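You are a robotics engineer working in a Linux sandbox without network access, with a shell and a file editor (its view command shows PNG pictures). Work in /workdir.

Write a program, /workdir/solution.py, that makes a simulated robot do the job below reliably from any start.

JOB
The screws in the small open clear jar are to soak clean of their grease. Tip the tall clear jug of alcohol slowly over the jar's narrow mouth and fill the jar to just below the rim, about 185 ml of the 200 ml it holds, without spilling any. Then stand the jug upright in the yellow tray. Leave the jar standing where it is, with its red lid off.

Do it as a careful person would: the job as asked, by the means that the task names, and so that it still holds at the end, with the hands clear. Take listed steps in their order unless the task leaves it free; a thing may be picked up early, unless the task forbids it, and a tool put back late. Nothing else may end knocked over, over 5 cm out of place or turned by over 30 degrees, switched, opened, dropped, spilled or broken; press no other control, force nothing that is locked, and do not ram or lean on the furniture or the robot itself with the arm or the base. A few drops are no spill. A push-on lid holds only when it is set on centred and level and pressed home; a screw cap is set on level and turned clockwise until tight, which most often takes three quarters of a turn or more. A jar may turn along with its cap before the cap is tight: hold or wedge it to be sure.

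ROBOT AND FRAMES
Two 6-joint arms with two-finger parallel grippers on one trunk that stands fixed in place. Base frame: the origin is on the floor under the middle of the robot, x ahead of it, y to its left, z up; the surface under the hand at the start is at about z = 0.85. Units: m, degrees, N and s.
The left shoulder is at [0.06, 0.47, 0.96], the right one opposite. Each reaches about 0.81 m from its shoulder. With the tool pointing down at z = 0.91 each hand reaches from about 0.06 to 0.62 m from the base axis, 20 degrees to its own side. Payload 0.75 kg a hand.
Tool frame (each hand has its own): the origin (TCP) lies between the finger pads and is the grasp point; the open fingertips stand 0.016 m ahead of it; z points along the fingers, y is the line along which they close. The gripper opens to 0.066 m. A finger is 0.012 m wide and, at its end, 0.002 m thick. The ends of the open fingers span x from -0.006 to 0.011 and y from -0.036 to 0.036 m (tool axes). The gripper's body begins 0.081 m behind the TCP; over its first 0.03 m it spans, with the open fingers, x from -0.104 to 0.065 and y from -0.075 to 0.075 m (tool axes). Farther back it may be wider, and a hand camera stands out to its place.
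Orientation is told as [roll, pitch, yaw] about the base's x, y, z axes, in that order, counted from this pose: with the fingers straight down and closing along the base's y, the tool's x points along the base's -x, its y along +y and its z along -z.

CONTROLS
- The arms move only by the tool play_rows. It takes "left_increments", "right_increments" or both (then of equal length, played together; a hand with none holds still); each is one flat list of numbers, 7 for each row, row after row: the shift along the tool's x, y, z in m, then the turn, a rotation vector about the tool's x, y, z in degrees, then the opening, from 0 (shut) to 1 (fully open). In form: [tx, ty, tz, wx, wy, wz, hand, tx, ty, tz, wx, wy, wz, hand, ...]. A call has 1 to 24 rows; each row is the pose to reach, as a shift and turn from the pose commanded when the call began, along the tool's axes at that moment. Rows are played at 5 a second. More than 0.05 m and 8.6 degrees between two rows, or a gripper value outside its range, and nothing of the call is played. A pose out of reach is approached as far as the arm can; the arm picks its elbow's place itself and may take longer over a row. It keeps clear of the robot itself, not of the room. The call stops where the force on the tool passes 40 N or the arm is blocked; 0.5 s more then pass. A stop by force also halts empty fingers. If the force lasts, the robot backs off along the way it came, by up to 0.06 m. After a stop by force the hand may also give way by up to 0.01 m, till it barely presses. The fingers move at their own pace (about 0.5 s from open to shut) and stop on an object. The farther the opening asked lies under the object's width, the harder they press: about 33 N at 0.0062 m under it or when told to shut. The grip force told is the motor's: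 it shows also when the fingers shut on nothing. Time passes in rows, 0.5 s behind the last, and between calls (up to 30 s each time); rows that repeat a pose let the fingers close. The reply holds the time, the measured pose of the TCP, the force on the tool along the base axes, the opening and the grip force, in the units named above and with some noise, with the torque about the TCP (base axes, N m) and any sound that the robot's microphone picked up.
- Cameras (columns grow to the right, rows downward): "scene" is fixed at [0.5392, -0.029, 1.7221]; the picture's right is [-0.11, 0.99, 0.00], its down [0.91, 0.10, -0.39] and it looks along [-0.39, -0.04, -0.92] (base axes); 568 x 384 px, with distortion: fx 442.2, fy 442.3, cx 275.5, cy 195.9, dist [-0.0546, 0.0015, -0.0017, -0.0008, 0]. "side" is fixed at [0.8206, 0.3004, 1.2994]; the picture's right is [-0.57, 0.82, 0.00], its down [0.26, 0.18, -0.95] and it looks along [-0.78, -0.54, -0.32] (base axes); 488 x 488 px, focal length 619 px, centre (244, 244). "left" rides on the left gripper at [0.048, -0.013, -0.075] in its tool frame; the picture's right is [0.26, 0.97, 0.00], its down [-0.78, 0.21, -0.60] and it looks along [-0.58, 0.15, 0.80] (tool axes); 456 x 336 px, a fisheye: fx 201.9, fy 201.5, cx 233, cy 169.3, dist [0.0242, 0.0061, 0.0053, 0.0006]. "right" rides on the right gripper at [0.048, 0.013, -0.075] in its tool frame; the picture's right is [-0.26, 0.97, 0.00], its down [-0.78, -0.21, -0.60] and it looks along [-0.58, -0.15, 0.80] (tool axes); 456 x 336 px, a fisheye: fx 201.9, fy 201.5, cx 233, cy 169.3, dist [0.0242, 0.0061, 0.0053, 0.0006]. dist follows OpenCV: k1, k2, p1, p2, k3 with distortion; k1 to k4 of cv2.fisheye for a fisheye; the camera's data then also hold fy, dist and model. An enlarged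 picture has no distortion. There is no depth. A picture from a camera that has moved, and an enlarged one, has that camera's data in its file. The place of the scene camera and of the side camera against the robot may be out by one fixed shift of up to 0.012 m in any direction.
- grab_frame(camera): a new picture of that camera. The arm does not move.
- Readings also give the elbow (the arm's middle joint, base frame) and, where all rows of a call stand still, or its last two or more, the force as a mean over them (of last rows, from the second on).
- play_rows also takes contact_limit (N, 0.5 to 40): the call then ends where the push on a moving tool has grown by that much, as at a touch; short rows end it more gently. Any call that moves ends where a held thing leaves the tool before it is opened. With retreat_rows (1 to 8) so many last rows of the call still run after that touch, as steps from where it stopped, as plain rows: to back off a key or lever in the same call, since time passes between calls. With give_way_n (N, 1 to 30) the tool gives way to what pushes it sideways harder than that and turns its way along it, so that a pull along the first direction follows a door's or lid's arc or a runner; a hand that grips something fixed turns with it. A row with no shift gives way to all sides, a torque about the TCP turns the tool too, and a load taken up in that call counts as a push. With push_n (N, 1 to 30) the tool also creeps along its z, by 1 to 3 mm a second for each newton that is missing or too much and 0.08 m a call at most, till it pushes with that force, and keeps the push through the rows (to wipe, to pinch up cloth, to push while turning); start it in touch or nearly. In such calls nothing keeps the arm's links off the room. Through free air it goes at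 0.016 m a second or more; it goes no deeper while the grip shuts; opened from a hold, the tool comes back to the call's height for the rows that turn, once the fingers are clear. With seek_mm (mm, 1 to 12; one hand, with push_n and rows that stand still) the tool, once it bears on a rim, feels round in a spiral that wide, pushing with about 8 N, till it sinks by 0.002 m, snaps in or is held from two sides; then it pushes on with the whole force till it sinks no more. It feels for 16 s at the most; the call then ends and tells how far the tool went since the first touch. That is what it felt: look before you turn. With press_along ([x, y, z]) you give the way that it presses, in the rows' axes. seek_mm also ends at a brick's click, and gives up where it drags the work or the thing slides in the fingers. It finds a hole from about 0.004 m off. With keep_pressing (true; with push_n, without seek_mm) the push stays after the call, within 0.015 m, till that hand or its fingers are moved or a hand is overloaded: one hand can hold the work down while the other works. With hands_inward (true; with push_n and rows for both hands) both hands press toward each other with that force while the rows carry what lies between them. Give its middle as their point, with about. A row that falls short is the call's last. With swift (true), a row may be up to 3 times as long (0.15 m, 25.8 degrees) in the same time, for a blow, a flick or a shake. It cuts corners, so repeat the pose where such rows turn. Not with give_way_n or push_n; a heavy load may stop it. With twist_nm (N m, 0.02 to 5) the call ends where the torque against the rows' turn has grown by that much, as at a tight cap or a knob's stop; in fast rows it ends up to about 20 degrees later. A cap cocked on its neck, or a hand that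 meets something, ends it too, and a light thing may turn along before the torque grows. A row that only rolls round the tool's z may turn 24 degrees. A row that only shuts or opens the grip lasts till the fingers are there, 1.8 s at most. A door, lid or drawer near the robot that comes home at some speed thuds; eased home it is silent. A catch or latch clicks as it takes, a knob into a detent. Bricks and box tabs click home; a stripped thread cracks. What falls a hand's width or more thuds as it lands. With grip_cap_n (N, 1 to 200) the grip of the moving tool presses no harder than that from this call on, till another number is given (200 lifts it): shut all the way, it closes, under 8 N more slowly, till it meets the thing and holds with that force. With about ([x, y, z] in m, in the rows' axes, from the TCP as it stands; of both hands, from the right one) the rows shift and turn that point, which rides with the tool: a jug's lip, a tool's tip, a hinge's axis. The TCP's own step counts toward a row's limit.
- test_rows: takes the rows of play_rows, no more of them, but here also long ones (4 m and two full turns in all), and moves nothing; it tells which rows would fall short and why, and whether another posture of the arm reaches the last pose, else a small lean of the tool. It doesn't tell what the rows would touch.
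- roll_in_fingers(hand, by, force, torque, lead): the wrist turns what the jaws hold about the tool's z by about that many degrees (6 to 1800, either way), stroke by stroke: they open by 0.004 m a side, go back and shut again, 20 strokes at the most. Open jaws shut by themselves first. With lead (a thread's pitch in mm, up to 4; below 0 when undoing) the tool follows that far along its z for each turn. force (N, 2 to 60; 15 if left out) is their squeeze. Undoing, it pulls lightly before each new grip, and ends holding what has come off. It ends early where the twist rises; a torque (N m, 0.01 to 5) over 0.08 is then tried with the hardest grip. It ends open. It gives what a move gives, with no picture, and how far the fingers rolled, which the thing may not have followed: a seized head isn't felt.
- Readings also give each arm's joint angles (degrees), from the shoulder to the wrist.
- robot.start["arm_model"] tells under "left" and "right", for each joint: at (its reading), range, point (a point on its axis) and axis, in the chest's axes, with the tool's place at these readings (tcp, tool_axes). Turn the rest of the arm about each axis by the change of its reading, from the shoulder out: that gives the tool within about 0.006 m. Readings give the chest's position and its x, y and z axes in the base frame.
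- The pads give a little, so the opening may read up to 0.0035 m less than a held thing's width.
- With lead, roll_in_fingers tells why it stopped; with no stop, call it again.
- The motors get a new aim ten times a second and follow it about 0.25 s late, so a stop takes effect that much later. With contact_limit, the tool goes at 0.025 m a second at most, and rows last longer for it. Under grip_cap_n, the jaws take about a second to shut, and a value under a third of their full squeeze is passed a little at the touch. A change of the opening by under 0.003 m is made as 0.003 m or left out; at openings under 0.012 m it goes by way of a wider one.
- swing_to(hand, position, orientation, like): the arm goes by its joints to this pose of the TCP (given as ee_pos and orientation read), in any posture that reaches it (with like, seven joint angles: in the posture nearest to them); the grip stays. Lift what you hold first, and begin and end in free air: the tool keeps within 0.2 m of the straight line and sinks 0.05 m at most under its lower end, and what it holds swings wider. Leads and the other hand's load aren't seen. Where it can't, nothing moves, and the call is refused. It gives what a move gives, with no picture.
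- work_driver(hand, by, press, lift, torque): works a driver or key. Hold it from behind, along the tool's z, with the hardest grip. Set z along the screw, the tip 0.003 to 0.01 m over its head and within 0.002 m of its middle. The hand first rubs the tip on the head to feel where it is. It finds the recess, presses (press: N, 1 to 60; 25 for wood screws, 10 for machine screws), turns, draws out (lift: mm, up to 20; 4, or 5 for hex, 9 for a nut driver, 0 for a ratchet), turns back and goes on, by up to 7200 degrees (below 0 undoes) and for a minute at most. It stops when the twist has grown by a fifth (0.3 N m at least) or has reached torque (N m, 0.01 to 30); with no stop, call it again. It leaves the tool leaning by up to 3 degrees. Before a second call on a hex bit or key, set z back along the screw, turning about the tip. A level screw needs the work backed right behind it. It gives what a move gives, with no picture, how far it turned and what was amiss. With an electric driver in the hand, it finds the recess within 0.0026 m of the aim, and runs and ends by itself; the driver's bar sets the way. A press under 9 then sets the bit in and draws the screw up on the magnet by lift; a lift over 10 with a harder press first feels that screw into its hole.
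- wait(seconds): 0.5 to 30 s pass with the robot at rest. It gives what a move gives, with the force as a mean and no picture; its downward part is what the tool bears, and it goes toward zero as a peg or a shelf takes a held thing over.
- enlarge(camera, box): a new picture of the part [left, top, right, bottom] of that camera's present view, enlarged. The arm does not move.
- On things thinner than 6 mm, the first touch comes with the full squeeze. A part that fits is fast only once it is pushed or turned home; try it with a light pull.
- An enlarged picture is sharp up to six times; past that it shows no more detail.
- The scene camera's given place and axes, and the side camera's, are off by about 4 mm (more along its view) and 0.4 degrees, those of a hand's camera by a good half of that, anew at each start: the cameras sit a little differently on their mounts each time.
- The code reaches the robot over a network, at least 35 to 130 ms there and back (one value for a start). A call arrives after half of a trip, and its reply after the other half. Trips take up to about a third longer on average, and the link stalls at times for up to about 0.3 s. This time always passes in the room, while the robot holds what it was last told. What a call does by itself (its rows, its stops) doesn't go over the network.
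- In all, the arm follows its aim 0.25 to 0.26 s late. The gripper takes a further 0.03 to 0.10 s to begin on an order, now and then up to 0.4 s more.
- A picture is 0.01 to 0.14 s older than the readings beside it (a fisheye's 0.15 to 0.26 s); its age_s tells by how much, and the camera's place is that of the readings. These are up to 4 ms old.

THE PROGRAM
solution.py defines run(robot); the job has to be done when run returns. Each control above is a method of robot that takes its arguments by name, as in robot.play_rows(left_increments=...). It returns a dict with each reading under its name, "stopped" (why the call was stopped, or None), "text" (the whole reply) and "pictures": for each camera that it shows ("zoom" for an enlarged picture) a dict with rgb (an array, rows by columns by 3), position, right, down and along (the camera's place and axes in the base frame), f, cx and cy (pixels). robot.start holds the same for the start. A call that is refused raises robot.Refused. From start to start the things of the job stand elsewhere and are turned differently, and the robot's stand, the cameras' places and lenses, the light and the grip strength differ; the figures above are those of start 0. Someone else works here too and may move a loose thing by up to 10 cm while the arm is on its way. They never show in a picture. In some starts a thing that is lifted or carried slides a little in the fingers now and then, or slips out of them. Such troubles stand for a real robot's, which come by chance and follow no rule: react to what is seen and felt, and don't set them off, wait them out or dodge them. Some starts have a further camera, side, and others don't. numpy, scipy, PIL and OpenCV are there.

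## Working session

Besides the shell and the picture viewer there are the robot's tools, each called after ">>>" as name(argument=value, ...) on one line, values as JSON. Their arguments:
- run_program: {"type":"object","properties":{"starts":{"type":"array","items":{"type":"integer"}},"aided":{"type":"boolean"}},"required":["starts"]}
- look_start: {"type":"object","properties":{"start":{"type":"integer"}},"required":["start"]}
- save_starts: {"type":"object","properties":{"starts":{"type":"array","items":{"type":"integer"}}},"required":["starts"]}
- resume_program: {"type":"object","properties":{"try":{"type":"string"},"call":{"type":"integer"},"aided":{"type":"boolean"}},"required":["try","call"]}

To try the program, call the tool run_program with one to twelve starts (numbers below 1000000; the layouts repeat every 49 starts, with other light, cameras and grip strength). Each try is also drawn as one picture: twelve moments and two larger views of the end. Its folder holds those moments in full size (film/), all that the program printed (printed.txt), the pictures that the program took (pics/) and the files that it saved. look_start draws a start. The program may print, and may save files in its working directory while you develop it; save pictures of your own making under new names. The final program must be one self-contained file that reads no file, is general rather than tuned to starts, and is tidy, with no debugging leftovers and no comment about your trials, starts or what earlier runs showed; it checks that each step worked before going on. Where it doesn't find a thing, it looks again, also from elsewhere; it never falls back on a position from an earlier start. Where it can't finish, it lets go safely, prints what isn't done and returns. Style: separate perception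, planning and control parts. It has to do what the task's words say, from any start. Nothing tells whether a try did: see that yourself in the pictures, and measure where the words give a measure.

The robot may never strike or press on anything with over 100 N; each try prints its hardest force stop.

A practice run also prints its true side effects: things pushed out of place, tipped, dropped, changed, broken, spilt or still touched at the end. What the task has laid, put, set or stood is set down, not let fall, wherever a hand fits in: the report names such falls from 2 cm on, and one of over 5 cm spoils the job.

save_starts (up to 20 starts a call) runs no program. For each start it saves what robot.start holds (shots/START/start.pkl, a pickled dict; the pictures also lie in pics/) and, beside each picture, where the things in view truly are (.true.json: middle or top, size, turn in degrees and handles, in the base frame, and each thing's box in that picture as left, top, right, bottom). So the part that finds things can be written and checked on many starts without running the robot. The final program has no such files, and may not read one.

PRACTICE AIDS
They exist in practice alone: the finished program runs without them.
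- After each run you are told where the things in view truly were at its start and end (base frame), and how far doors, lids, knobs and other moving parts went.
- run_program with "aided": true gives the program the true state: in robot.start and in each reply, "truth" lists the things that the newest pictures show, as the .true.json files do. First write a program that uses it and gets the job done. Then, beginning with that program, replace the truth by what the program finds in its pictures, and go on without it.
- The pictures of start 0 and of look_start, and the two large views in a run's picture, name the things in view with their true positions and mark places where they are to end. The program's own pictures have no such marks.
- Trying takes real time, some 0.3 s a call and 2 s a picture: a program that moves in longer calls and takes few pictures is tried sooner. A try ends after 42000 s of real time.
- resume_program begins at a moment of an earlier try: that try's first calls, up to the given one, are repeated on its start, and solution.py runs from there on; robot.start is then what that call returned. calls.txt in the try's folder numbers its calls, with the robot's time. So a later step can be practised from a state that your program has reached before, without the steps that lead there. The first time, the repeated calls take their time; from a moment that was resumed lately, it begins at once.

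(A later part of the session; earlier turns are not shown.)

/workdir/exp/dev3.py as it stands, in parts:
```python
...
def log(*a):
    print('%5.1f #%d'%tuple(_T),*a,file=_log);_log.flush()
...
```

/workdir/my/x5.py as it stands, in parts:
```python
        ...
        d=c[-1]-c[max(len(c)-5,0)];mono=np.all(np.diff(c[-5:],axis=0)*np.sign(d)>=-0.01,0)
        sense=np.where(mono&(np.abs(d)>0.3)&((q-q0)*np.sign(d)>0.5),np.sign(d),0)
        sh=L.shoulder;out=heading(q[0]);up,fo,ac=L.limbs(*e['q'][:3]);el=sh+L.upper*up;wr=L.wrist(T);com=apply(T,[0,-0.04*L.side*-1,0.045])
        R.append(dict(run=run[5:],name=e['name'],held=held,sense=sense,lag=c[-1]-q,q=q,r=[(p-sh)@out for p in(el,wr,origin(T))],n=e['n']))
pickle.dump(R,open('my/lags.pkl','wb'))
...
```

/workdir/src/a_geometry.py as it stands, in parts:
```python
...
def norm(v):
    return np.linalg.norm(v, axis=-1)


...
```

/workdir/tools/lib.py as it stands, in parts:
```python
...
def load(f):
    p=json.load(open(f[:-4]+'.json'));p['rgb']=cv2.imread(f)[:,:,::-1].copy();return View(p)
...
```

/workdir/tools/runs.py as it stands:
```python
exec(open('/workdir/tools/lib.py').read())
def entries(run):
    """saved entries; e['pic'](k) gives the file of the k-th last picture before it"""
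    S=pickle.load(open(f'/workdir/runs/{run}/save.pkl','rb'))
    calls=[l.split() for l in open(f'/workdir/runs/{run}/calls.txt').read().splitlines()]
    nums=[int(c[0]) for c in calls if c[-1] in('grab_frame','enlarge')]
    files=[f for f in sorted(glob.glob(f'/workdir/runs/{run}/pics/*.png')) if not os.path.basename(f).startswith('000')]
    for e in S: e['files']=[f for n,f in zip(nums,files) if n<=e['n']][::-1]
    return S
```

View /workdir/my/a.png

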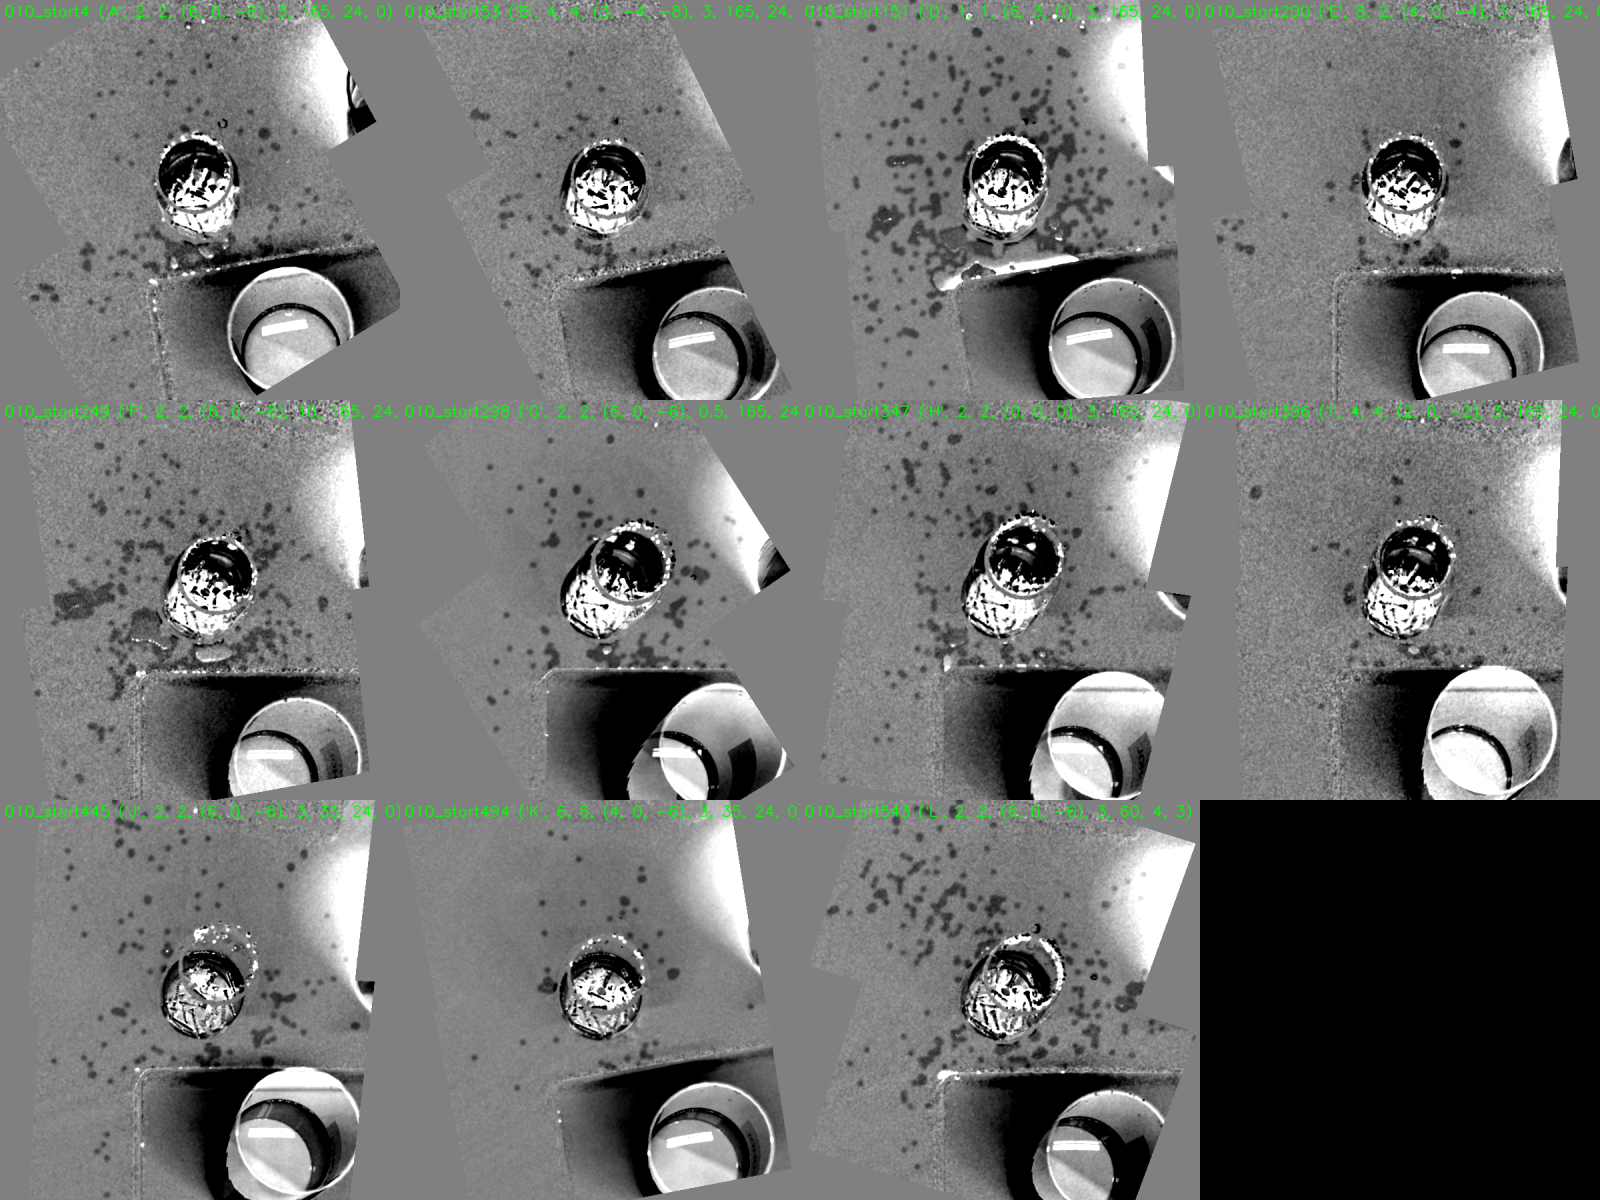

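```bash
cd /workdir; for s in 0 1 21 12 102 9 4 3; do echo == $s; sed -n '/take_places/,/tilt after/p' runs/011_start$s/log.txt | grep -E "take_places|measure|follow" | sed 's/ (0\...s)//' | cut -c1-170; done
```

```text
== 0
 41.3 #32 take_places yaw -50.0 brim 52.3 seen [ 4.9 -4.9 -2.6] [ 0.0096 -0.0225  0.9997] eye 117 0.24
 44.0 #33 follow right n 7 err [ 0.8 -2.  -0.6] 0.4 ease 12 z 1.0184
 44.0 #37 measure 1 exp [  4.3  -1.1  52.0  43.5] obs [  2.2  -3.2  56.1  43.8] -> [  1.6  -2.1  56.5  43.7] gap 22.3 hand -1.0 above -
 46.6 #38 follow right n 8 err [-1.2  0.8 -0.3] 0.3 ease 21 z 1.0014
 46.6 #41 measure 1 exp [  0.4  -1.7  34.6  47.9] obs [  3.1  -0.7  34.6  47.8] -> [  2.1  -0.6  34.9  47.8] gap 9.5 hand 1.5 above 0.2
 48.8 #42 follow right n 6 err [ 1.5 -0.4  0.7] 0.2 ease 24 z 0.9953
 48.8 #45 measure 1 exp [  2.7   3.1  24.4  50.1] obs [  4.7   1.8  25.0  50.6] -> [  3.1   4.1  25.8  50.4] gap 3.5 hand 5.5 above 4.7
 54.5 #46 follow right n 24 err [-1.1  0.7 -5.8] 0.6 ease 30 z 0.9942
 54.5 #52 measure 1 exp [ -4.1   0.1  15.0  58.7] obs [ -1.5  -1.1  15.9  58.4] -> [ -2.5   0.1  16.1  58.7] gap 3.2 
 60.2 #53 follow right n 20 err [1.4 0.6 2.7] 0.1 ease 35 z 1.0066
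== 1
 87.8 #65 take_places yaw 70.0 brim 57.8 seen [-9.7 13.1 -2.5] [ 0.0092 -0.0108  0.9999] eye 118 0.39
 90.7 #66 follow left n 8 err [-2.7 -0.5  6.4] 0.6 ease 11 z 1.0279
 90.7 #70 measure 1 exp [  3.7  -0.3  61.0  43.4] obs [  0.8   8.1  60.4  43.3] -> [  3.2   2.5  58.5  43.3] gap 22.1 hand 1.5 above 2.5
 95.7 #71 follow left n 19 err [ 1.4 -0.2 -4.9] 0.5 ease 15 z 1.0069
 95.7 #74 measure 1 exp [  2.3  -1.5  26.3  52.6] obs [ -1.9   1.1  28.1  53.5] -> [ -0.2  -1.3  27.1  53.0] gap 8.2 hand -5.0 above -1.2
 98.0 #75 follow left n 6 err [-0.4 -0.2 -4.5] 0.3 ease 23 z 0.9993
 98.0 #78 measure 1 exp [  1.2   0.2  15.9  55.9] obs [ -0.6  -0.6  16.2  57.4] -> [ -0.3  -0.3  16.2  56.7] gap 1.1 hand -4.0 above -0.3
103.6 #79 follow left n 23 err [-1.4 -0.4  5.5] 0.4 ease 28 z 1.0140
103.6 #85 measure 1 exp [ -3.6   0.3  23.3  64.3] obs [ -3.7  -1.5  24.9  64.6] -> [ -4.5   0.3  25.1  64.3] gap 15.0 
109.0 #86 follow left n 19 err [0.8 0.  0.1] 0.2 ease 33 z 1.0105
== 21
 41.5 #34 take_places yaw -80.0 brim 56.9 seen [-8.3  1.3 -0.4] [0.0167 0.051  0.9986] eye -113 0.32
 44.7 #35 follow right n 8 err [ 1.6 -2.4  0.2] 0.6 ease 12 z 1.0220
 44.7 #39 measure 1 exp [  3.4   1.3  48.1  48.0] obs [  2.0  -4.2  49.1  47.6] -> [  2.1  -3.8  48.9  47.7] gap 20.1 hand -2.0 above -3.8
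 47.9 #40 follow right n 9 err [-0.7  1.   4.7] 0.2 ease 23 z 1.0137
 47.9 #43 measure 1 exp [  0.3   0.5  35.5  51.9] obs [ -3.2  -3.2  36.2  52.2] -> [ -0.9   1.3  34.6  52.1] gap 14.1 hand 3.0 above 1.8
 50.2 #44 follow right n 6 err [ 0.2  0.5 -6. ] 0.3 ease 21 z 0.9970
 50.2 #47 measure 1 exp [  0.5   0.1  15.1  54.7] obs [ -2.6   0.9  15.5  55.6] -> [ -1.6   1.3  15.0  55.1] gap 0.1 hand 3.5 above 2.1
 56.1 #48 follow right n 24 err [ 1.  -1.6  0.1] 0.4 ease 19 z 1.0076
 56.1 #54 measure 1 exp [ -2.1   1.1  17.8  62.8] obs [ -4.4  -0.2  19.1  63.5] -> [ -3.4   1.1  18.5  63.0] gap 7.8 
 61.8 #55 follow right n 19 err [-0.2  1.5 -2.9] 0.4 ease 20 z 1.0071
== 12
 91.6 #71 take_places yaw 100.0 brim 53.4 seen [-28.1  12.2  10.6] [ 0.0271 -0.1027  0.9943] eye 106 0.27
 94.2 #72 follow left n 7 err [-1.2  0.8  3. ] 1.0 ease 22 z 1.0219
 94.2 #76 measure 1 exp [  3.3   1.3  54.6  44.5] obs [  8.2  13.4  52.0  45.0] -> [  8.2  13.5  52.0  44.9] gap 15.7 hand - above 13.6
 97.0 #77 follow left n 8 err [-0.7  0.6  1.7] 0.3 ease 43 z 1.0105
 97.0 #80 measure 1 exp [  3.0   0.5  36.3  48.6] obs [  3.4   1.7  36.1  48.8] -> [  3.3   1.2  36.2  48.7] gap 10.3 hand 5.0 above 1.2
 99.2 #81 follow left n 6 err [ 0.3 -0.8  0.4] 0.4 ease 41 z 1.0028
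 99.2 #84 measure 1 exp [  1.5  -1.1  24.7  51.3] obs [  1.0   3.1  25.5  51.0] -> [  1.1   1.4  25.3  51.2] gap 4.9 hand 3.5 above -0.2
105.0 #85 follow left n 24 err [-1.5 -0.1 -0.7] 0.6 ease 42 z 1.0079
105.0 #91 measure 1 exp [ -1.2   1.3  20.8  59.4] obs [ -2.3   4.8  18.6  59.5] -> [ -1.3   1.3  18.1  59.4] gap 4.8 
110.6 #92 follow left n 20 err [ 1.1 -0.   1.7] 0.4 ease 43 z 1.0174
== 102
 38.6 #34 take_places yaw -90.0 brim 51.2 seen [20.6 22.   4. ] [-0.0186 -0.0666  0.9976] eye -96 0.33
 41.0 #35 follow right n 5 err [-1.8  0.5 -6. ] 1.1 ease 14 z 1.0245
 41.0 #39 measure 1 exp [  1.3  -0.8  50.3  41.6] obs [ -3.4  -7.4  51.3  41.3] -> [ -2.2  -2.1  49.6  41.4] gap 17.9 hand -1.5 above -2.1
 44.2 #40 follow right n 10 err [-0.5  0.7  0.8] 0.1 ease 32 z 1.0190
 44.2 #43 measure 1 exp [  0.4   0.2  37.9  46.1] obs [ -0.8  -5.6  39.6  46.0] -> [  0.0  -0.4  38.0  46.1] gap 11.9 hand 0.0 above -0.7
 46.8 #44 follow right n 7 err [-0.2 -0.3 -0.3] 0.3 ease 41 z 1.0110
 46.8 #46 measure 0 exp [  1.6  -0.1  25.8  49.3] obs - -> [  1.6  -0.1  25.8  49.3] gap 3.8 
 46.8 #49 measure 1 exp [  1.6  -0.1  25.8  49.4] obs [  0.5  -5.3  27.0  49.3] -> [  1.2  -0.9  25.8  49.3] gap 4.0 hand -1.0 above -1.4
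 53.0 #50 follow right n 24 err [-1.4 -1.2  6.2] 0.5 ease 37 z 1.0228
 53.0 #56 measure 1 exp [ -1.5  -0.8  28.7  57.7] obs [ -1.9  -6.8  29.1  57.5] -> [ -1.1  -0.8  27.5  57.7] gap 11.9 
 58.5 #57 follow right n 19 err [ 0.5  0.5 -0.7] 0.4 ease 37 z 1.0207
== 9
 39.1 #34 take_places yaw -30.0 brim 52.9 seen [ -9.5   9.3 -16. ] [ 0.0475 -0.0743  0.9961] eye 98 0.28
 42.0 #35 follow right n 7 err [ 0.7 -1.1 -1.1] 0.5 ease 14 z 1.0306
 42.0 #39 measure 1 exp [  4.0  -3.2  52.3  44.1] obs [  0.4  -0.3  46.2  43.6] -> [  1.0  -3.5  45.1  43.7] gap 14.5 hand -9.5 above -3.5
 45.2 #40 follow right n 9 err [-0.2  1.2  0.4] 0.1 ease 15 z 1.0259
 45.2 #43 measure 1 exp [  0.7   1.6  34.6  47.9] obs [ -0.9   4.7  36.0  47.1] -> [ -0.1   0.8  34.4  47.5] gap 10.3 hand -4.5 above 0.3
 47.9 #44 follow right n 7 err [ 0.5  1.1 -1.1] 0.5 ease 15 z 1.0189
 47.9 #47 measure 1 exp [  2.1  -0.0  23.5  50.7] obs [ -0.8   4.3  23.9  50.1] -> [  0.0  -0.3  22.5  50.4] gap 2.8 hand -4.5 above -0.5
 54.0 #48 follow right n 24 err [-0.6  0.7 -3.9] 1.1 ease 12 z 1.0225
 54.0 #54 measure 1 exp [ -3.0   0.3  16.1  59.7] obs [ -4.8   3.7  16.8  59.2] -> [ -4.4   0.3  15.7  59.6] gap 4.2 
 59.4 #55 follow right n 17 err [ 1.1 -0.1  1.3] 0.5 ease 11 z 1.0309
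== 4
 35.6 #32 take_places yaw -100.0 brim 55.0 seen [15.5 26.5  3.5] [-0.0307 -0.0586  0.9978] eye -96 0.29
 38.2 #33 follow right n 7 err [ 3.3 -0.6 -4.6] 0.5 ease 14 z 1.0068
 38.2 #37 measure 1 exp [  1.4   2.9  46.7  45.7] obs [  3.8   2.1  40.3  45.3] -> [  3.6   1.0  40.6  45.4] gap 10.9 hand 1.0 above 0.2
 41.2 #38 follow right n 10 err [ 0.6 -0.2  1.4] 0.4 ease 34 z 1.0067
 41.2 #41 measure 1 exp [  0.7   0.5  33.7  50.3] obs [  1.0  -1.0  32.7  50.4] -> [  1.0  -0.1  32.8  50.3] gap 10.3 hand 0.5 above -0.5
 43.3 #42 follow right n 6 err [-0.2  0.6 -0.3] 0.4 ease 31 z 0.9996
 43.3 #45 measure 1 exp [  0.6   0.4  22.5  52.7] obs [  0.8  -1.9  22.3  52.6] -> [  1.0   0.0  22.0  52.6] gap 3.1 hand 0.0 above -0.2
 49.1 #46 follow right n 24 err [-1.  -1.1  5.2] 0.6 ease 28 z 1.0119
 49.1 #52 measure 1 exp [ -2.2  -1.5  24.0  61.0] obs [ -2.0  -4.2  23.4  60.7] -> [ -1.7  -1.5  22.9  60.9] gap 10.0 
 54.4 #53 follow right n 19 err [ 2.4 -0.3 -0.6] 0.4 ease 28 z 1.0112
== 3
 88.8 #67 take_places yaw 30.0 brim 52.3 seen [-7.2 10.6  9.3] [-0.0582 -0.0387  0.9976] eye -115 0.23
 91.9 #68 follow left n 8 err [2.  0.3 2.3] 1.2 ease 35 z 1.0199
 91.9 #72 measure 1 exp [  4.9   0.0  56.1  42.8] obs [  2.9  -3.3  63.3  41.8] -> [  2.9  -3.3  63.3  42.1] gap 24.4 hand -6.0 above -0.4
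 95.4 #73 follow left n 11 err [-0.7 -0.5 -0.3] 0.5 ease 39 z 0.9987
 95.4 #76 measure 1 exp [  1.5   1.0  34.9  47.4] obs [  3.1   3.3  34.2  48.1] -> [  2.6   2.1  34.5  47.7] gap 8.8 hand -1.5 above 2.9
 97.9 #77 follow left n 6 err [-0.1 -0.2 -0.5] 0.4 ease 42 z 0.9916
 97.9 #80 measure 1 exp [  2.8   1.1  24.9  49.9] obs [  3.8   3.0  24.1  50.7] -> [  3.3   1.8  24.5  50.3] gap 2.3 hand -2.0 above 2.3
104.0 #81 follow left n 24 err [ 0.9 -0.6 -1.5] 0.4 ease 37 z 0.9961
104.0 #87 measure 1 exp [ -1.8   0.6  18.5  59.2] obs [ -1.8  -1.1  19.1  59.4] -> [ -1.1   0.6  18.4  59.2] gap 4.8 
109.8 #88 follow left n 19 err [ 0.  -0.5  0.6] 0.2 ease 33 z 1.0022
```

```bash
cd /workdir; cat > my/x6.py <<'E'
import pickle,numpy as np
np.set_printoptions(precision=2,suppress=True,linewidth=200)
R=pickle.load(open('my/lags.pkl','rb'))
for j in(1,2):
    r=[x for x in R if x['sense'][j]!=0 and abs(x['q'][0])<125]
    y=np.array([x['lag'][j] for x in r]);s=np.array([x['sense'][j] for x in r]);h=np.array([x['held'] for x in r],float)
    rr=np.array([x['r'] for x in r]);
    lever=(0.3*rr[:,0]+0.4*rr[:,1]+0.3*rr[:,2]) if j==1 else 0.6*rr[:,1]+0.4*rr[:,2]-rr[:,0]
    tcp=rr[:,2]-(rr[:,0] if j==2 else 0)
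    A=np.column_stack([np.ones(len(r)),lever,h*tcp,s,s*np.abs(lever),s*h*tcp]);co=np.linalg.lstsq(A,y,rcond=None)[0];res=y-A@co
    print('joint',j,co,'res',res.std())
    A2=np.column_stack([np.ones(len(r)),rr,h*tcp,s,s[:,None]*rr,s*h*tcp]);c2=np.linalg.lstsq(A2,y,rcond=None)[0];print(c2,(y-A2@c2).std())
    tot=[]
    for key in sorted({(x['run'],x['name']) for x in r}):
        m=np.array([(x['run'],x['name'])==key for x in r])
        if m.sum()<9: continue
        B=np.column_stack([A[m,:3]@co[:3],A[m,3:]@co[3:],np.ones(m.sum())]);k=np.linalg.lstsq(B,y[m],rcond=None)[0];e=y[m]-B@k;tot+=list(e)
        if j==1: print('  ',key,m.sum(),k,'%.2f'%e.std())
    print('within',np.std(tot))
for key in[('011_start25','right'),('011_start102','right'),('011_start4','right')]:
    print(key)
    for x in R:
        if (x['run'],x['name'])==key and x['sense'][1]: print('  #%d'%x['n'],int(x['held']),x['sense'][1],'%.2f'%x['lag'][1],np.array(x['r']),'q %.1f'%x['q'][1])
E
python my/x6.py
```

```text
joint 1 [ 0.69 -3.9  -0.65  0.66  1.09  0.19] res 0.2799442680102588
[ 0.13 -3.31 -1.75  0.85 -0.72  0.81  0.96 -0.1   0.34  0.19] 0.26972851890988453
   ('009_start0', 'left') 25 [ 0.71  0.92 -0.03] 0.13
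   ('009_start0', 'right') 59 [ 1.02  0.97 -0.01] 0.21
   ('009_start12', 'left') 24 [ 0.95  0.94 -0.02] 0.16
   ('009_start12', 'right') 15 [ 1.15  1.03 -0.27] 0.16
   ('009_start2', 'right') 35 [ 0.9   1.01 -0.04] 0.14
   ('009_start20', 'right') 15 [0.87 0.98 0.02] 0.16
   ('009_start25', 'left') 10 [0.52 1.07 0.03] 0.10
   ('009_start25', 'right') 47 [0.68 1.09 0.02] 0.08
   ('009_start3', 'left') 65 [0.86 1.01 0.25] 0.17
   ('009_start3', 'right') 25 [0.93 0.94 0.11] 0.17
   ('009_start4', 'right') 13 [ 1.11  1.05 -0.05] 0.13
   ('009_start9', 'left') 29 [1.13 0.99 0.11] 0.15
   ('009_start9', 'right') 82 [1.3  1.11 0.06] 0.21
   ('010_start151', 'right') 15 [1.03 1.06 0.12] 0.14
   ('010_start200', 'right') 12 [0.96 1.04 0.06] 0.15
   ('010_start249', 'right') 13 [ 0.94  1.07 -0.06] 0.15
   ('010_start298', 'right') 11 [ 0.97  1.03 -0.07] 0.08
   ('010_start347', 'right') 13 [ 0.88  0.96 -0.05] 0.15
   ('010_start396', 'right') 14 [ 0.89  0.95 -0.08] 0.19
   ('010_start4', 'right') 21 [1.14 1.08 0.04] 0.12
   ('010_start445', 'right') 17 [1.1  1.08 0.01] 0.22
   ('010_start494', 'right') 33 [ 0.97  0.96 -0.15] 0.20
   ('010_start53', 'right') 18 [ 0.97  0.99 -0.21] 0.20
   ('010_start543', 'right') 13 [0.96 1.07 0.01] 0.15
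   ('011_start0', 'right') 11 [0.92 0.92 0.01] 0.15
   ('011_start1', 'left') 14 [0.65 0.99 0.19] 0.13
   ('011_start1', 'right') 11 [0.68 0.9  0.03] 0.08
   ('011_start102', 'right') 17 [1.17 1.04 0.1 ] 0.16
   ('011_start12', 'left') 16 [1.07 0.93 0.04] 0.21
   ('011_start12', 'right') 14 [ 1.35  1.02 -0.13] 0.13
   ('011_start2', 'right') 9 [1.34 1.04 0.05] 0.57
   ('011_start20', 'right') 13 [ 0.88  0.93 -0.02] 0.17
   ('011_start21', 'right') 13 [ 0.78  1.02 -0.07] 0.19
   ('011_start25', 'right') 16 [ 0.69  1.08 -0.01] 0.14
   ('011_start3', 'left') 16 [0.84 0.93 0.2 ] 0.15
   ('011_start3', 'right') 12 [1.02 1.03 0.05] 0.10
   ('011_start4', 'right') 14 [1.12 1.03 0.  ] 0.16
   ('011_start494', 'right') 13 [ 0.98  1.03 -0.15] 0.19
   ('011_start9', 'right') 17 [ 1.    1.   -0.17] 0.16
within 0.17618812642900153
joint 2 [-0.52  1.4   0.08  0.17  0.7   0.24] res 0.3188705942186029
[ 0.32  3.07 -1.58 -0.25 -0.14  1.11  1.99 -2.41  0.13  0.24] 0.30788617114775885
within 0.2731214778941844
('011_start25', 'right')
  #2 0 -1.0 -0.78 [-0.11  0.17  0.17] q -20.9
  #8 0 1.0 0.76 [0.08 0.38 0.48] q 15.6
  #10 0 1.0 0.62 [0.12 0.42 0.52] q 24.0
  #12 0 1.0 0.73 [0.14 0.42 0.53] q 27.5
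  #19 1 -1.0 -2.21 [0.14 0.42 0.52] q 27.0
  #21 1 -1.0 -2.07 [0.14 0.42 0.52] q 26.3
  #26 1 1.0 0.06 [0.21 0.5  0.62] q 43.2
  #33 1 1.0 0.32 [0.25 0.55 0.67] q 53.5
  #46 1 -1.0 -2.73 [0.24 0.54 0.65] q 52.2
  #59 1 -1.0 -2.19 [0.2  0.5  0.62] q 40.6
  #65 1 -1.0 -1.90 [0.14 0.44 0.54] q 28.2
  #68 1 1.0 0.56 [0.15 0.44 0.54] q 29.5
  #76 0 -1.0 -1.59 [0.14 0.44 0.54] q 28.0
  #77 0 -1.0 -1.53 [0.1 0.4 0.5] q 19.9
  #78 0 -1.0 -1.11 [0.01 0.31 0.37] q 2.1
  #79 0 -1.0 -0.61 [-0.11  0.17  0.18] q -20.5
('011_start102', 'right')
  #2 0 -1.0 -0.33 [-0.11  0.17  0.17] q -21.4
  #8 0 1.0 0.35 [0.1  0.4  0.39] q 18.4
  #10 0 1.0 0.22 [0.14 0.44 0.44] q 28.0
  #12 0 1.0 0.53 [0.15 0.44 0.44] q 30.0
  #14 0 1.0 0.43 [0.15 0.44 0.44] q 30.4
  #26 1 1.0 -0.16 [0.17 0.47 0.48] q 33.8
  #28 1 1.0 -0.30 [0.21 0.5  0.58] q 42.5
  #35 1 -1.0 -2.92 [0.19 0.49 0.58] q 38.8
  #40 1 -1.0 -2.95 [0.18 0.48 0.58] q 36.5
  #44 1 -1.0 -2.72 [0.18 0.47 0.57] q 35.4
  #63 1 1.0 0.19 [0.21 0.5  0.57] q 42.1
  #69 1 -1.0 -2.44 [0.2  0.49 0.52] q 39.9
  #71 1 -1.0 -1.81 [0.1  0.4  0.41] q 19.5
  #74 1 1.0 0.27 [0.11 0.4  0.41] q 21.1
  #82 0 -1.0 -1.68 [0.11 0.4  0.41] q 20.7
  #83 0 -1.0 -1.19 [0.06 0.36 0.37] q 12.2
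  #84 0 -1.0 -0.24 [-0.11  0.17  0.17] q -21.0
('011_start4', 'right')
  #2 0 -1.0 -0.31 [-0.11  0.17  0.17] q -21.4
  #8 0 1.0 0.40 [0.1  0.39 0.39] q 18.1
  #10 0 1.0 0.06 [0.14 0.44 0.44] q 27.6
  #12 0 1.0 0.41 [0.15 0.44 0.44] q 30.4
  #24 1 1.0 -0.21 [0.18 0.48 0.49] q 36.6
  #26 1 1.0 -0.25 [0.21 0.5  0.58] q 42.1
  #33 1 -1.0 -2.90 [0.18 0.48 0.59] q 37.2
  #38 1 -1.0 -2.72 [0.18 0.47 0.59] q 35.7
  #59 1 1.0 0.07 [0.2  0.5  0.58] q 41.6
  #65 1 -1.0 -2.44 [0.18 0.48 0.5 ] q 36.4
  #67 1 -1.0 -1.93 [0.11 0.41 0.41] q 21.8
  #77 0 -1.0 -1.82 [0.12 0.41 0.41] q 22.4
  #78 0 -1.0 -1.73 [0.08 0.38 0.38] q 14.3
  #79 0 -1.0 -0.18 [-0.11  0.17  0.17] q -21.5
```

```bash
cd /workdir; sed -i 's/R.append(dict(run=run\[5:\],/R.append(dict(dq=q-q0,rows=len(c)-1,dlast=c[-1]-c[max(len(c)-4,0)],run=run[5:],/; s/(np.abs(d)>0.3)&((q-q0)\*np.sign(d)>0.5)/(np.abs(d)>0.15)\&((q-q0)*np.sign(d)>0.2)/' my/x5.py; python my/x5.py >/dev/null; cat > my/x6.py <<'E'
import pickle,numpy as np
np.set_printoptions(precision=2,suppress=True,linewidth=200)
R=pickle.load(open('my/lags.pkl','rb'))
for j in(0,1,2,3,4,5):
    r=[x for x in R if x['sense'][j]!=0 and x['r'][1]>0.3]
    y=np.array([x['lag'][j] for x in r]);s=np.array([x['sense'][j] for x in r]);h=np.array([x['held'] for x in r],float)
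    rw=np.array([x['r'][1] for x in r])-0.45;sp=np.array([abs(x['dlast'][j]) for x in r]);dq=np.array([abs(x['dq'][j]) for x in r])
    keys=sorted({(x['run'],x['name']) for x in r});K=np.array([[(x['run'],x['name'])==k for k in keys] for x in r],float)
    for nm,f in(('dq',np.tanh(dq/5)),('last',np.tanh(sp/1.5))):
        A=np.column_stack([rw,h,s,s*rw,s*h,s*f,f,K]);co=np.linalg.lstsq(A,y,rcond=None)[0];res=y-A@co
        print('joint',j,nm,len(r),'sag: %.2f(sd %.2f) + %.2f rw + %.2f h %.2f f| play %.2f + %.2f rw + %.2f h %.2f f'%(co[7:].mean(),co[7:].std(),*co[:2],co[6],*co[2:6]),'res %.2f'%res.std())
E
python my/x6.py
```

```text
joint 0 dq 728 sag: 0.08(sd 0.22) + 0.39 rw + -0.00 h -0.05 f| play 0.15 + -0.02 rw + -0.02 h 0.03 f res 0.14
joint 0 last 728 sag: 0.04(sd 0.22) + 0.39 rw + -0.00 h -0.01 f| play 0.09 + -0.04 rw + -0.00 h 0.12 f res 0.14
joint 1 dq 867 sag: -0.87(sd 0.25) + -4.78 rw + -0.36 h 0.03 f| play 1.15 + 1.69 rw + 0.08 h -0.08 f res 0.20
joint 1 last 867 sag: -0.84(sd 0.25) + -5.01 rw + -0.36 h -0.03 f| play 1.09 + 1.87 rw + 0.10 h 0.01 f res 0.20
joint 2 dq 916 sag: 0.02(sd 0.16) + 1.66 rw + -0.10 h -0.01 f| play 0.42 + -0.52 rw + 0.07 h -0.00 f res 0.28
joint 2 last 916 sag: 0.12(sd 0.18) + 1.77 rw + -0.10 h -0.14 f| play 0.26 + -0.61 rw + 0.05 h 0.22 f res 0.28
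joint 3 dq 776 sag: -0.20(sd 0.44) + 0.40 rw + 0.19 h 0.25 f| play 0.15 + 0.65 rw + 0.13 h 0.11 f res 0.27
joint 3 last 776 sag: -0.21(sd 0.42) + 0.26 rw + 0.25 h 0.22 f| play 0.07 + 0.54 rw + 0.15 h 0.22 f res 0.26
joint 4 dq 950 sag: -0.09(sd 0.15) + -0.63 rw + -0.06 h -0.10 f| play 0.24 + 0.46 rw + 0.02 h 0.02 f res 0.24
joint 4 last 950 sag: -0.13(sd 0.15) + -0.70 rw + -0.03 h -0.08 f| play 0.15 + 0.48 rw + 0.02 h 0.14 f res 0.24
joint 5 dq 865 sag: 0.09(sd 0.24) + 0.56 rw + -0.03 h -0.09 f| play 0.11 + 0.28 rw + 0.03 h 0.14 f res 0.24
joint 5 last 865 sag: 0.09(sd 0.23) + 0.64 rw + -0.06 h -0.08 f| play 0.09 + 0.24 rw + 0.03 h 0.17 f res 0.24
```

```bash
cd /workdir; cat > my/x7.py <<'E'
import re,glob,sys,numpy as np
for run in sorted(sum([glob.glob('runs/'+a+'*') for a in sys.argv[1:]],[])):
    out=[];last=None;t0=None;phase=''
    for l in open(run+'/log.txt'):
        t=float(l.split()[0]) if re.match(r' *\d+\.\d #',l) else None
        if 'reach_for offset' in l: last=None;out.append('|');phase='carry'
        if 'take_places' in l: phase='lineup'
        if 'plan_portion' in l: phase='POUR'
        if 'tilt after' in l: phase='back'
        m=re.search(r'track centre \[ *(\S+) +(\S+) +(\S+) *\] .*depth (\S+) .* tilt (\S+)',l)
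        if m:
            c=np.array(m.groups()[:3],float);d=float(m.group(4))
            if last is None: t0=t
            elif np.linalg.norm(c-last[0])>2.8: out.append(f'{phase} t{last[2]-t0:.0f}-{t-t0:.0f} d{last[1]:.0f}>{d:.0f} {np.round(c-last[0]).astype(int)} tilt {float(m.group(5)):.0f};')
            last=(c,d,t)
        if 'no longer in the' in l and 'track' in l: out.append(f'DROP {phase} t{last[2]-t0:.0f}-{t-t0:.0f};' if last else 'DROP')
        if 'let_go' in l and last: out.append(f'({t-t0:.0f}s)')
    print(run[5:],' '.join(out))
E
python my/x7.py 009 010 011 | cut -c1-420
```

```text
009_start0 | (58s) | carry t2-4 d25>35 [-3  1 -9] tilt 3; lineup t9-20 d32>25 [2 0 7] tilt 43; lineup t24-26 d25>30 [-1  0 -4] tilt 52; lineup t26-30 d30>25 [1 0 4] tilt 27; (58s) | (57s) | carry t0-2 d28>29 [-4 -2  0] tilt 3; carry t2-4 d29>37 [-2  0 -7] tilt 2; carry t4-8 d37>30 [1 0 7] tilt 27; (57s) | carry t3-8 d37>30 [ 1 -1  7] tilt 26; lineup t38-43 d29>33 [ 0  0 -4] tilt 1; (56s) | (80s)
009_start12 | (20s) | lineup t61-65 d32>26 [1 0 6] tilt 27; lineup t65-78 d26>21 [0 0 6] tilt 16; lineup t78-83 d21>17 [0 0 4] tilt 10; (101s) | (23s)
009_start2 | (16s) | (19s) | (21s) |
009_start20 | carry t2-4 d28>33 [-2  1 -5] tilt 2; carry t4-9 d33>27 [ 1 -1  6] tilt 28; lineup t23-26 d27>28 [-4  0 -2] tilt 54; (83s)
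009_start25 | | | | | | | | |
009_start3 | (24s) | | carry t4-9 d32>36 [-2  0 -4] tilt 28; lineup t9-19 d36>30 [2 0 6] tilt 43; lineup t19-23 d30>24 [2 0 5] tilt 48; lineup t30-38 d21>26 [-1  0 -4] tilt 28; (56s) | (59s) | (60s) | (89s)
009_start4 | lineup t62-65 d32>30 [-2 -1  2] tilt 3; (78s)
009_start9 | carry t8-11 d34>30 [1 0 4] tilt 27; (59s) | lineup t23-26 d29>24 [2 1 5] tilt 50; lineup t26-31 d24>18 [1 0 5] tilt 28; lineup t39-44 d18>12 [1 0 6] tilt 1; (58s) | (58s) | lineup t39-44 d37>40 [-1  0 -3] tilt 2; (56s) | (59s) | (58s) | (58s) | DROP lineup t4-8;
010_start102 | DROP lineup t4-7;
010_start151 | (90s)
010_start200 | (69s)
010_start249 | (73s)
010_start298 | (77s)
010_start347 | (73s)
010_start396 | (70s)
010_start4 | carry t4-9 d35>31 [-2 -1  4] tilt 28; lineup t38-43 d31>25 [0 0 6] tilt 28; lineup t43-55 d25>21 [0 0 4] tilt 15; (73s) | (22s)
010_start445 | carry t4-10 d30>26 [-3 -2  6] tilt 31; lineup t48-51 d26>23 [0 0 3] tilt 1; (67s)
010_start494 | carry t4-9 d34>17 [ 0 -1 18] tilt 28; lineup t9-14 d18>12 [0 0 6] tilt 1; lineup t14-16 d12>5 [0 0 7] tilt 0; (29s) | carry t7-11 d34>27 [-2 -1  8] tilt 29; lineup t35-46 d25>22 [1 0 3] tilt 15; (64s) | (24s)
010_start53 | (70s)
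010_start543 | lineup t53-57 d35>30 [-1 -1  5] tilt 2; (72s)
011_start0 | (66s)
011_start1 | (23s) | carry t0-3 d27>25 [-3  4  5] tilt 4; lineup t11-21 d26>26 [-3 -3 -2] tilt 43; back t44-56 d26>25 [2 2 1] tilt 4; (72s)
011_start102 | carry t3-7 d30>28 [-2 -1  4] tilt 14; carry t7-11 d28>20 [1 0 7] tilt 31; back t43-54 d20>16 [0 0 4] tilt 12; (72s)
011_start12 | (19s) | back t64-68 d35>33 [0 1 3] tilt 1; (81s)
011_start2 | carry t0-2 d25>24 [-2 -4  4] tilt 4; lineup t9-20 d24>24 [-5  4 -2] tilt 39;
011_start20 | POUR t26-31 d30>29 [-2  1  0] tilt 61; POUR t31-38 d29>29 [-2  2  0] tilt 72; back t43-56 d28>28 [ 3 -2  2] tilt 4; (69s)
011_start21 | (69s)
011_start25 | POUR t25-31 d25>25 [-2  2 -1] tilt 56; (70s)
011_start3 | (22s) | carry t3-8 d25>25 [-3 -2 -1] tilt 24; (70s)
011_start4 | (69s)
011_start494 | (71s)
011_start9 | carry t8-12 d29>22 [ 1 -1  7] tilt 27; (74s)
```

```bash
cd /workdir; ls; ls src exp my tools runs | head -150; wc -l src/*; cat tools/build.sh; mkdir -p old; cp -r src old/src_011
```

```text
exp
my
old
pics
runs
shots
solution.py
src
start0
tools
exp:
base.py
dev.py
dev2.py
dev3.py
e1.py
e2.py
e3.py
e4.py
sweep1.py

my:
a.png
lags.pkl
levels.pkl
lv.py
lv2.py
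lv3.py
m1.png
m2.png
t1.py
t10.py
t11.py
t12.py
t13.py
t14.py
t2.py
t3.py
t4.py
t5.py
t6.py
t7.py
t8.py
t9.py
u1.py
u2.py
u3.py
u4.py
u5.py
v1.py
v2.py
v3.py
v4.py
v5.py
w1.py
w2.py
w3.py
w4.py
w5.py
w6.py
w7.py
wet.py
wet2.py
x1.py
x2.py
x3.py
x4.py
x5.py
x6.py
x7.py

runs:
003_start6
004_start0
005_start0
006_start0
006_start49
007_start15
007_start19
007_start27
007_start31
007_start6
007_start9
008_start0
008_start2
008_start3
008_start4
009_start0
009_start12
009_start2
009_start20
009_start25
009_start3
009_start4
009_start9
010_start102
010_start151
010_start200
010_start249
010_start298
010_start347
010_start396
010_start4
010_start445
010_start494
010_start53
010_start543
011_start0
011_start1
011_start102
011_start12
011_start2
011_start20
011_start21
011_start25
011_start3
011_start4
011_start494
011_start9

src:
a_geometry.py
b_fit.py
c_bench.py
d_liquid.py
e_kinematics.py
f_plan.py
g_arm.py
h_survey.py
i_carry.py
j_pour.py
k_job.py

tools:
build.sh
lib.py
list.py
mont.py
pic.py
runs.py
tile.py
zooms.py
  140 src/a_geometry.py
  253 src/b_fit.py
  115 src/c_bench.py
   92 src/d_liquid.py
   96 src/e_kinematics.py
  375 src/f_plan.py
  115 src/g_arm.py
   65 src/h_survey.py
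  188 src/i_carry.py
  208 src/j_pour.py
   86 src/k_job.py
 1733 total
#!/bin/bash
# usage: build.sh [extra files]
cd /workdir; python - "$@" <<'P'
import sys,glob
parts=[open(f).read().strip('\n') for f in sorted(glob.glob('src/*.py'))+sys.argv[1:]]
open('solution.py','w').write('\n\n\n'.join(parts)+'\n')
compile(open('solution.py').read(),'solution.py','exec')
P
```

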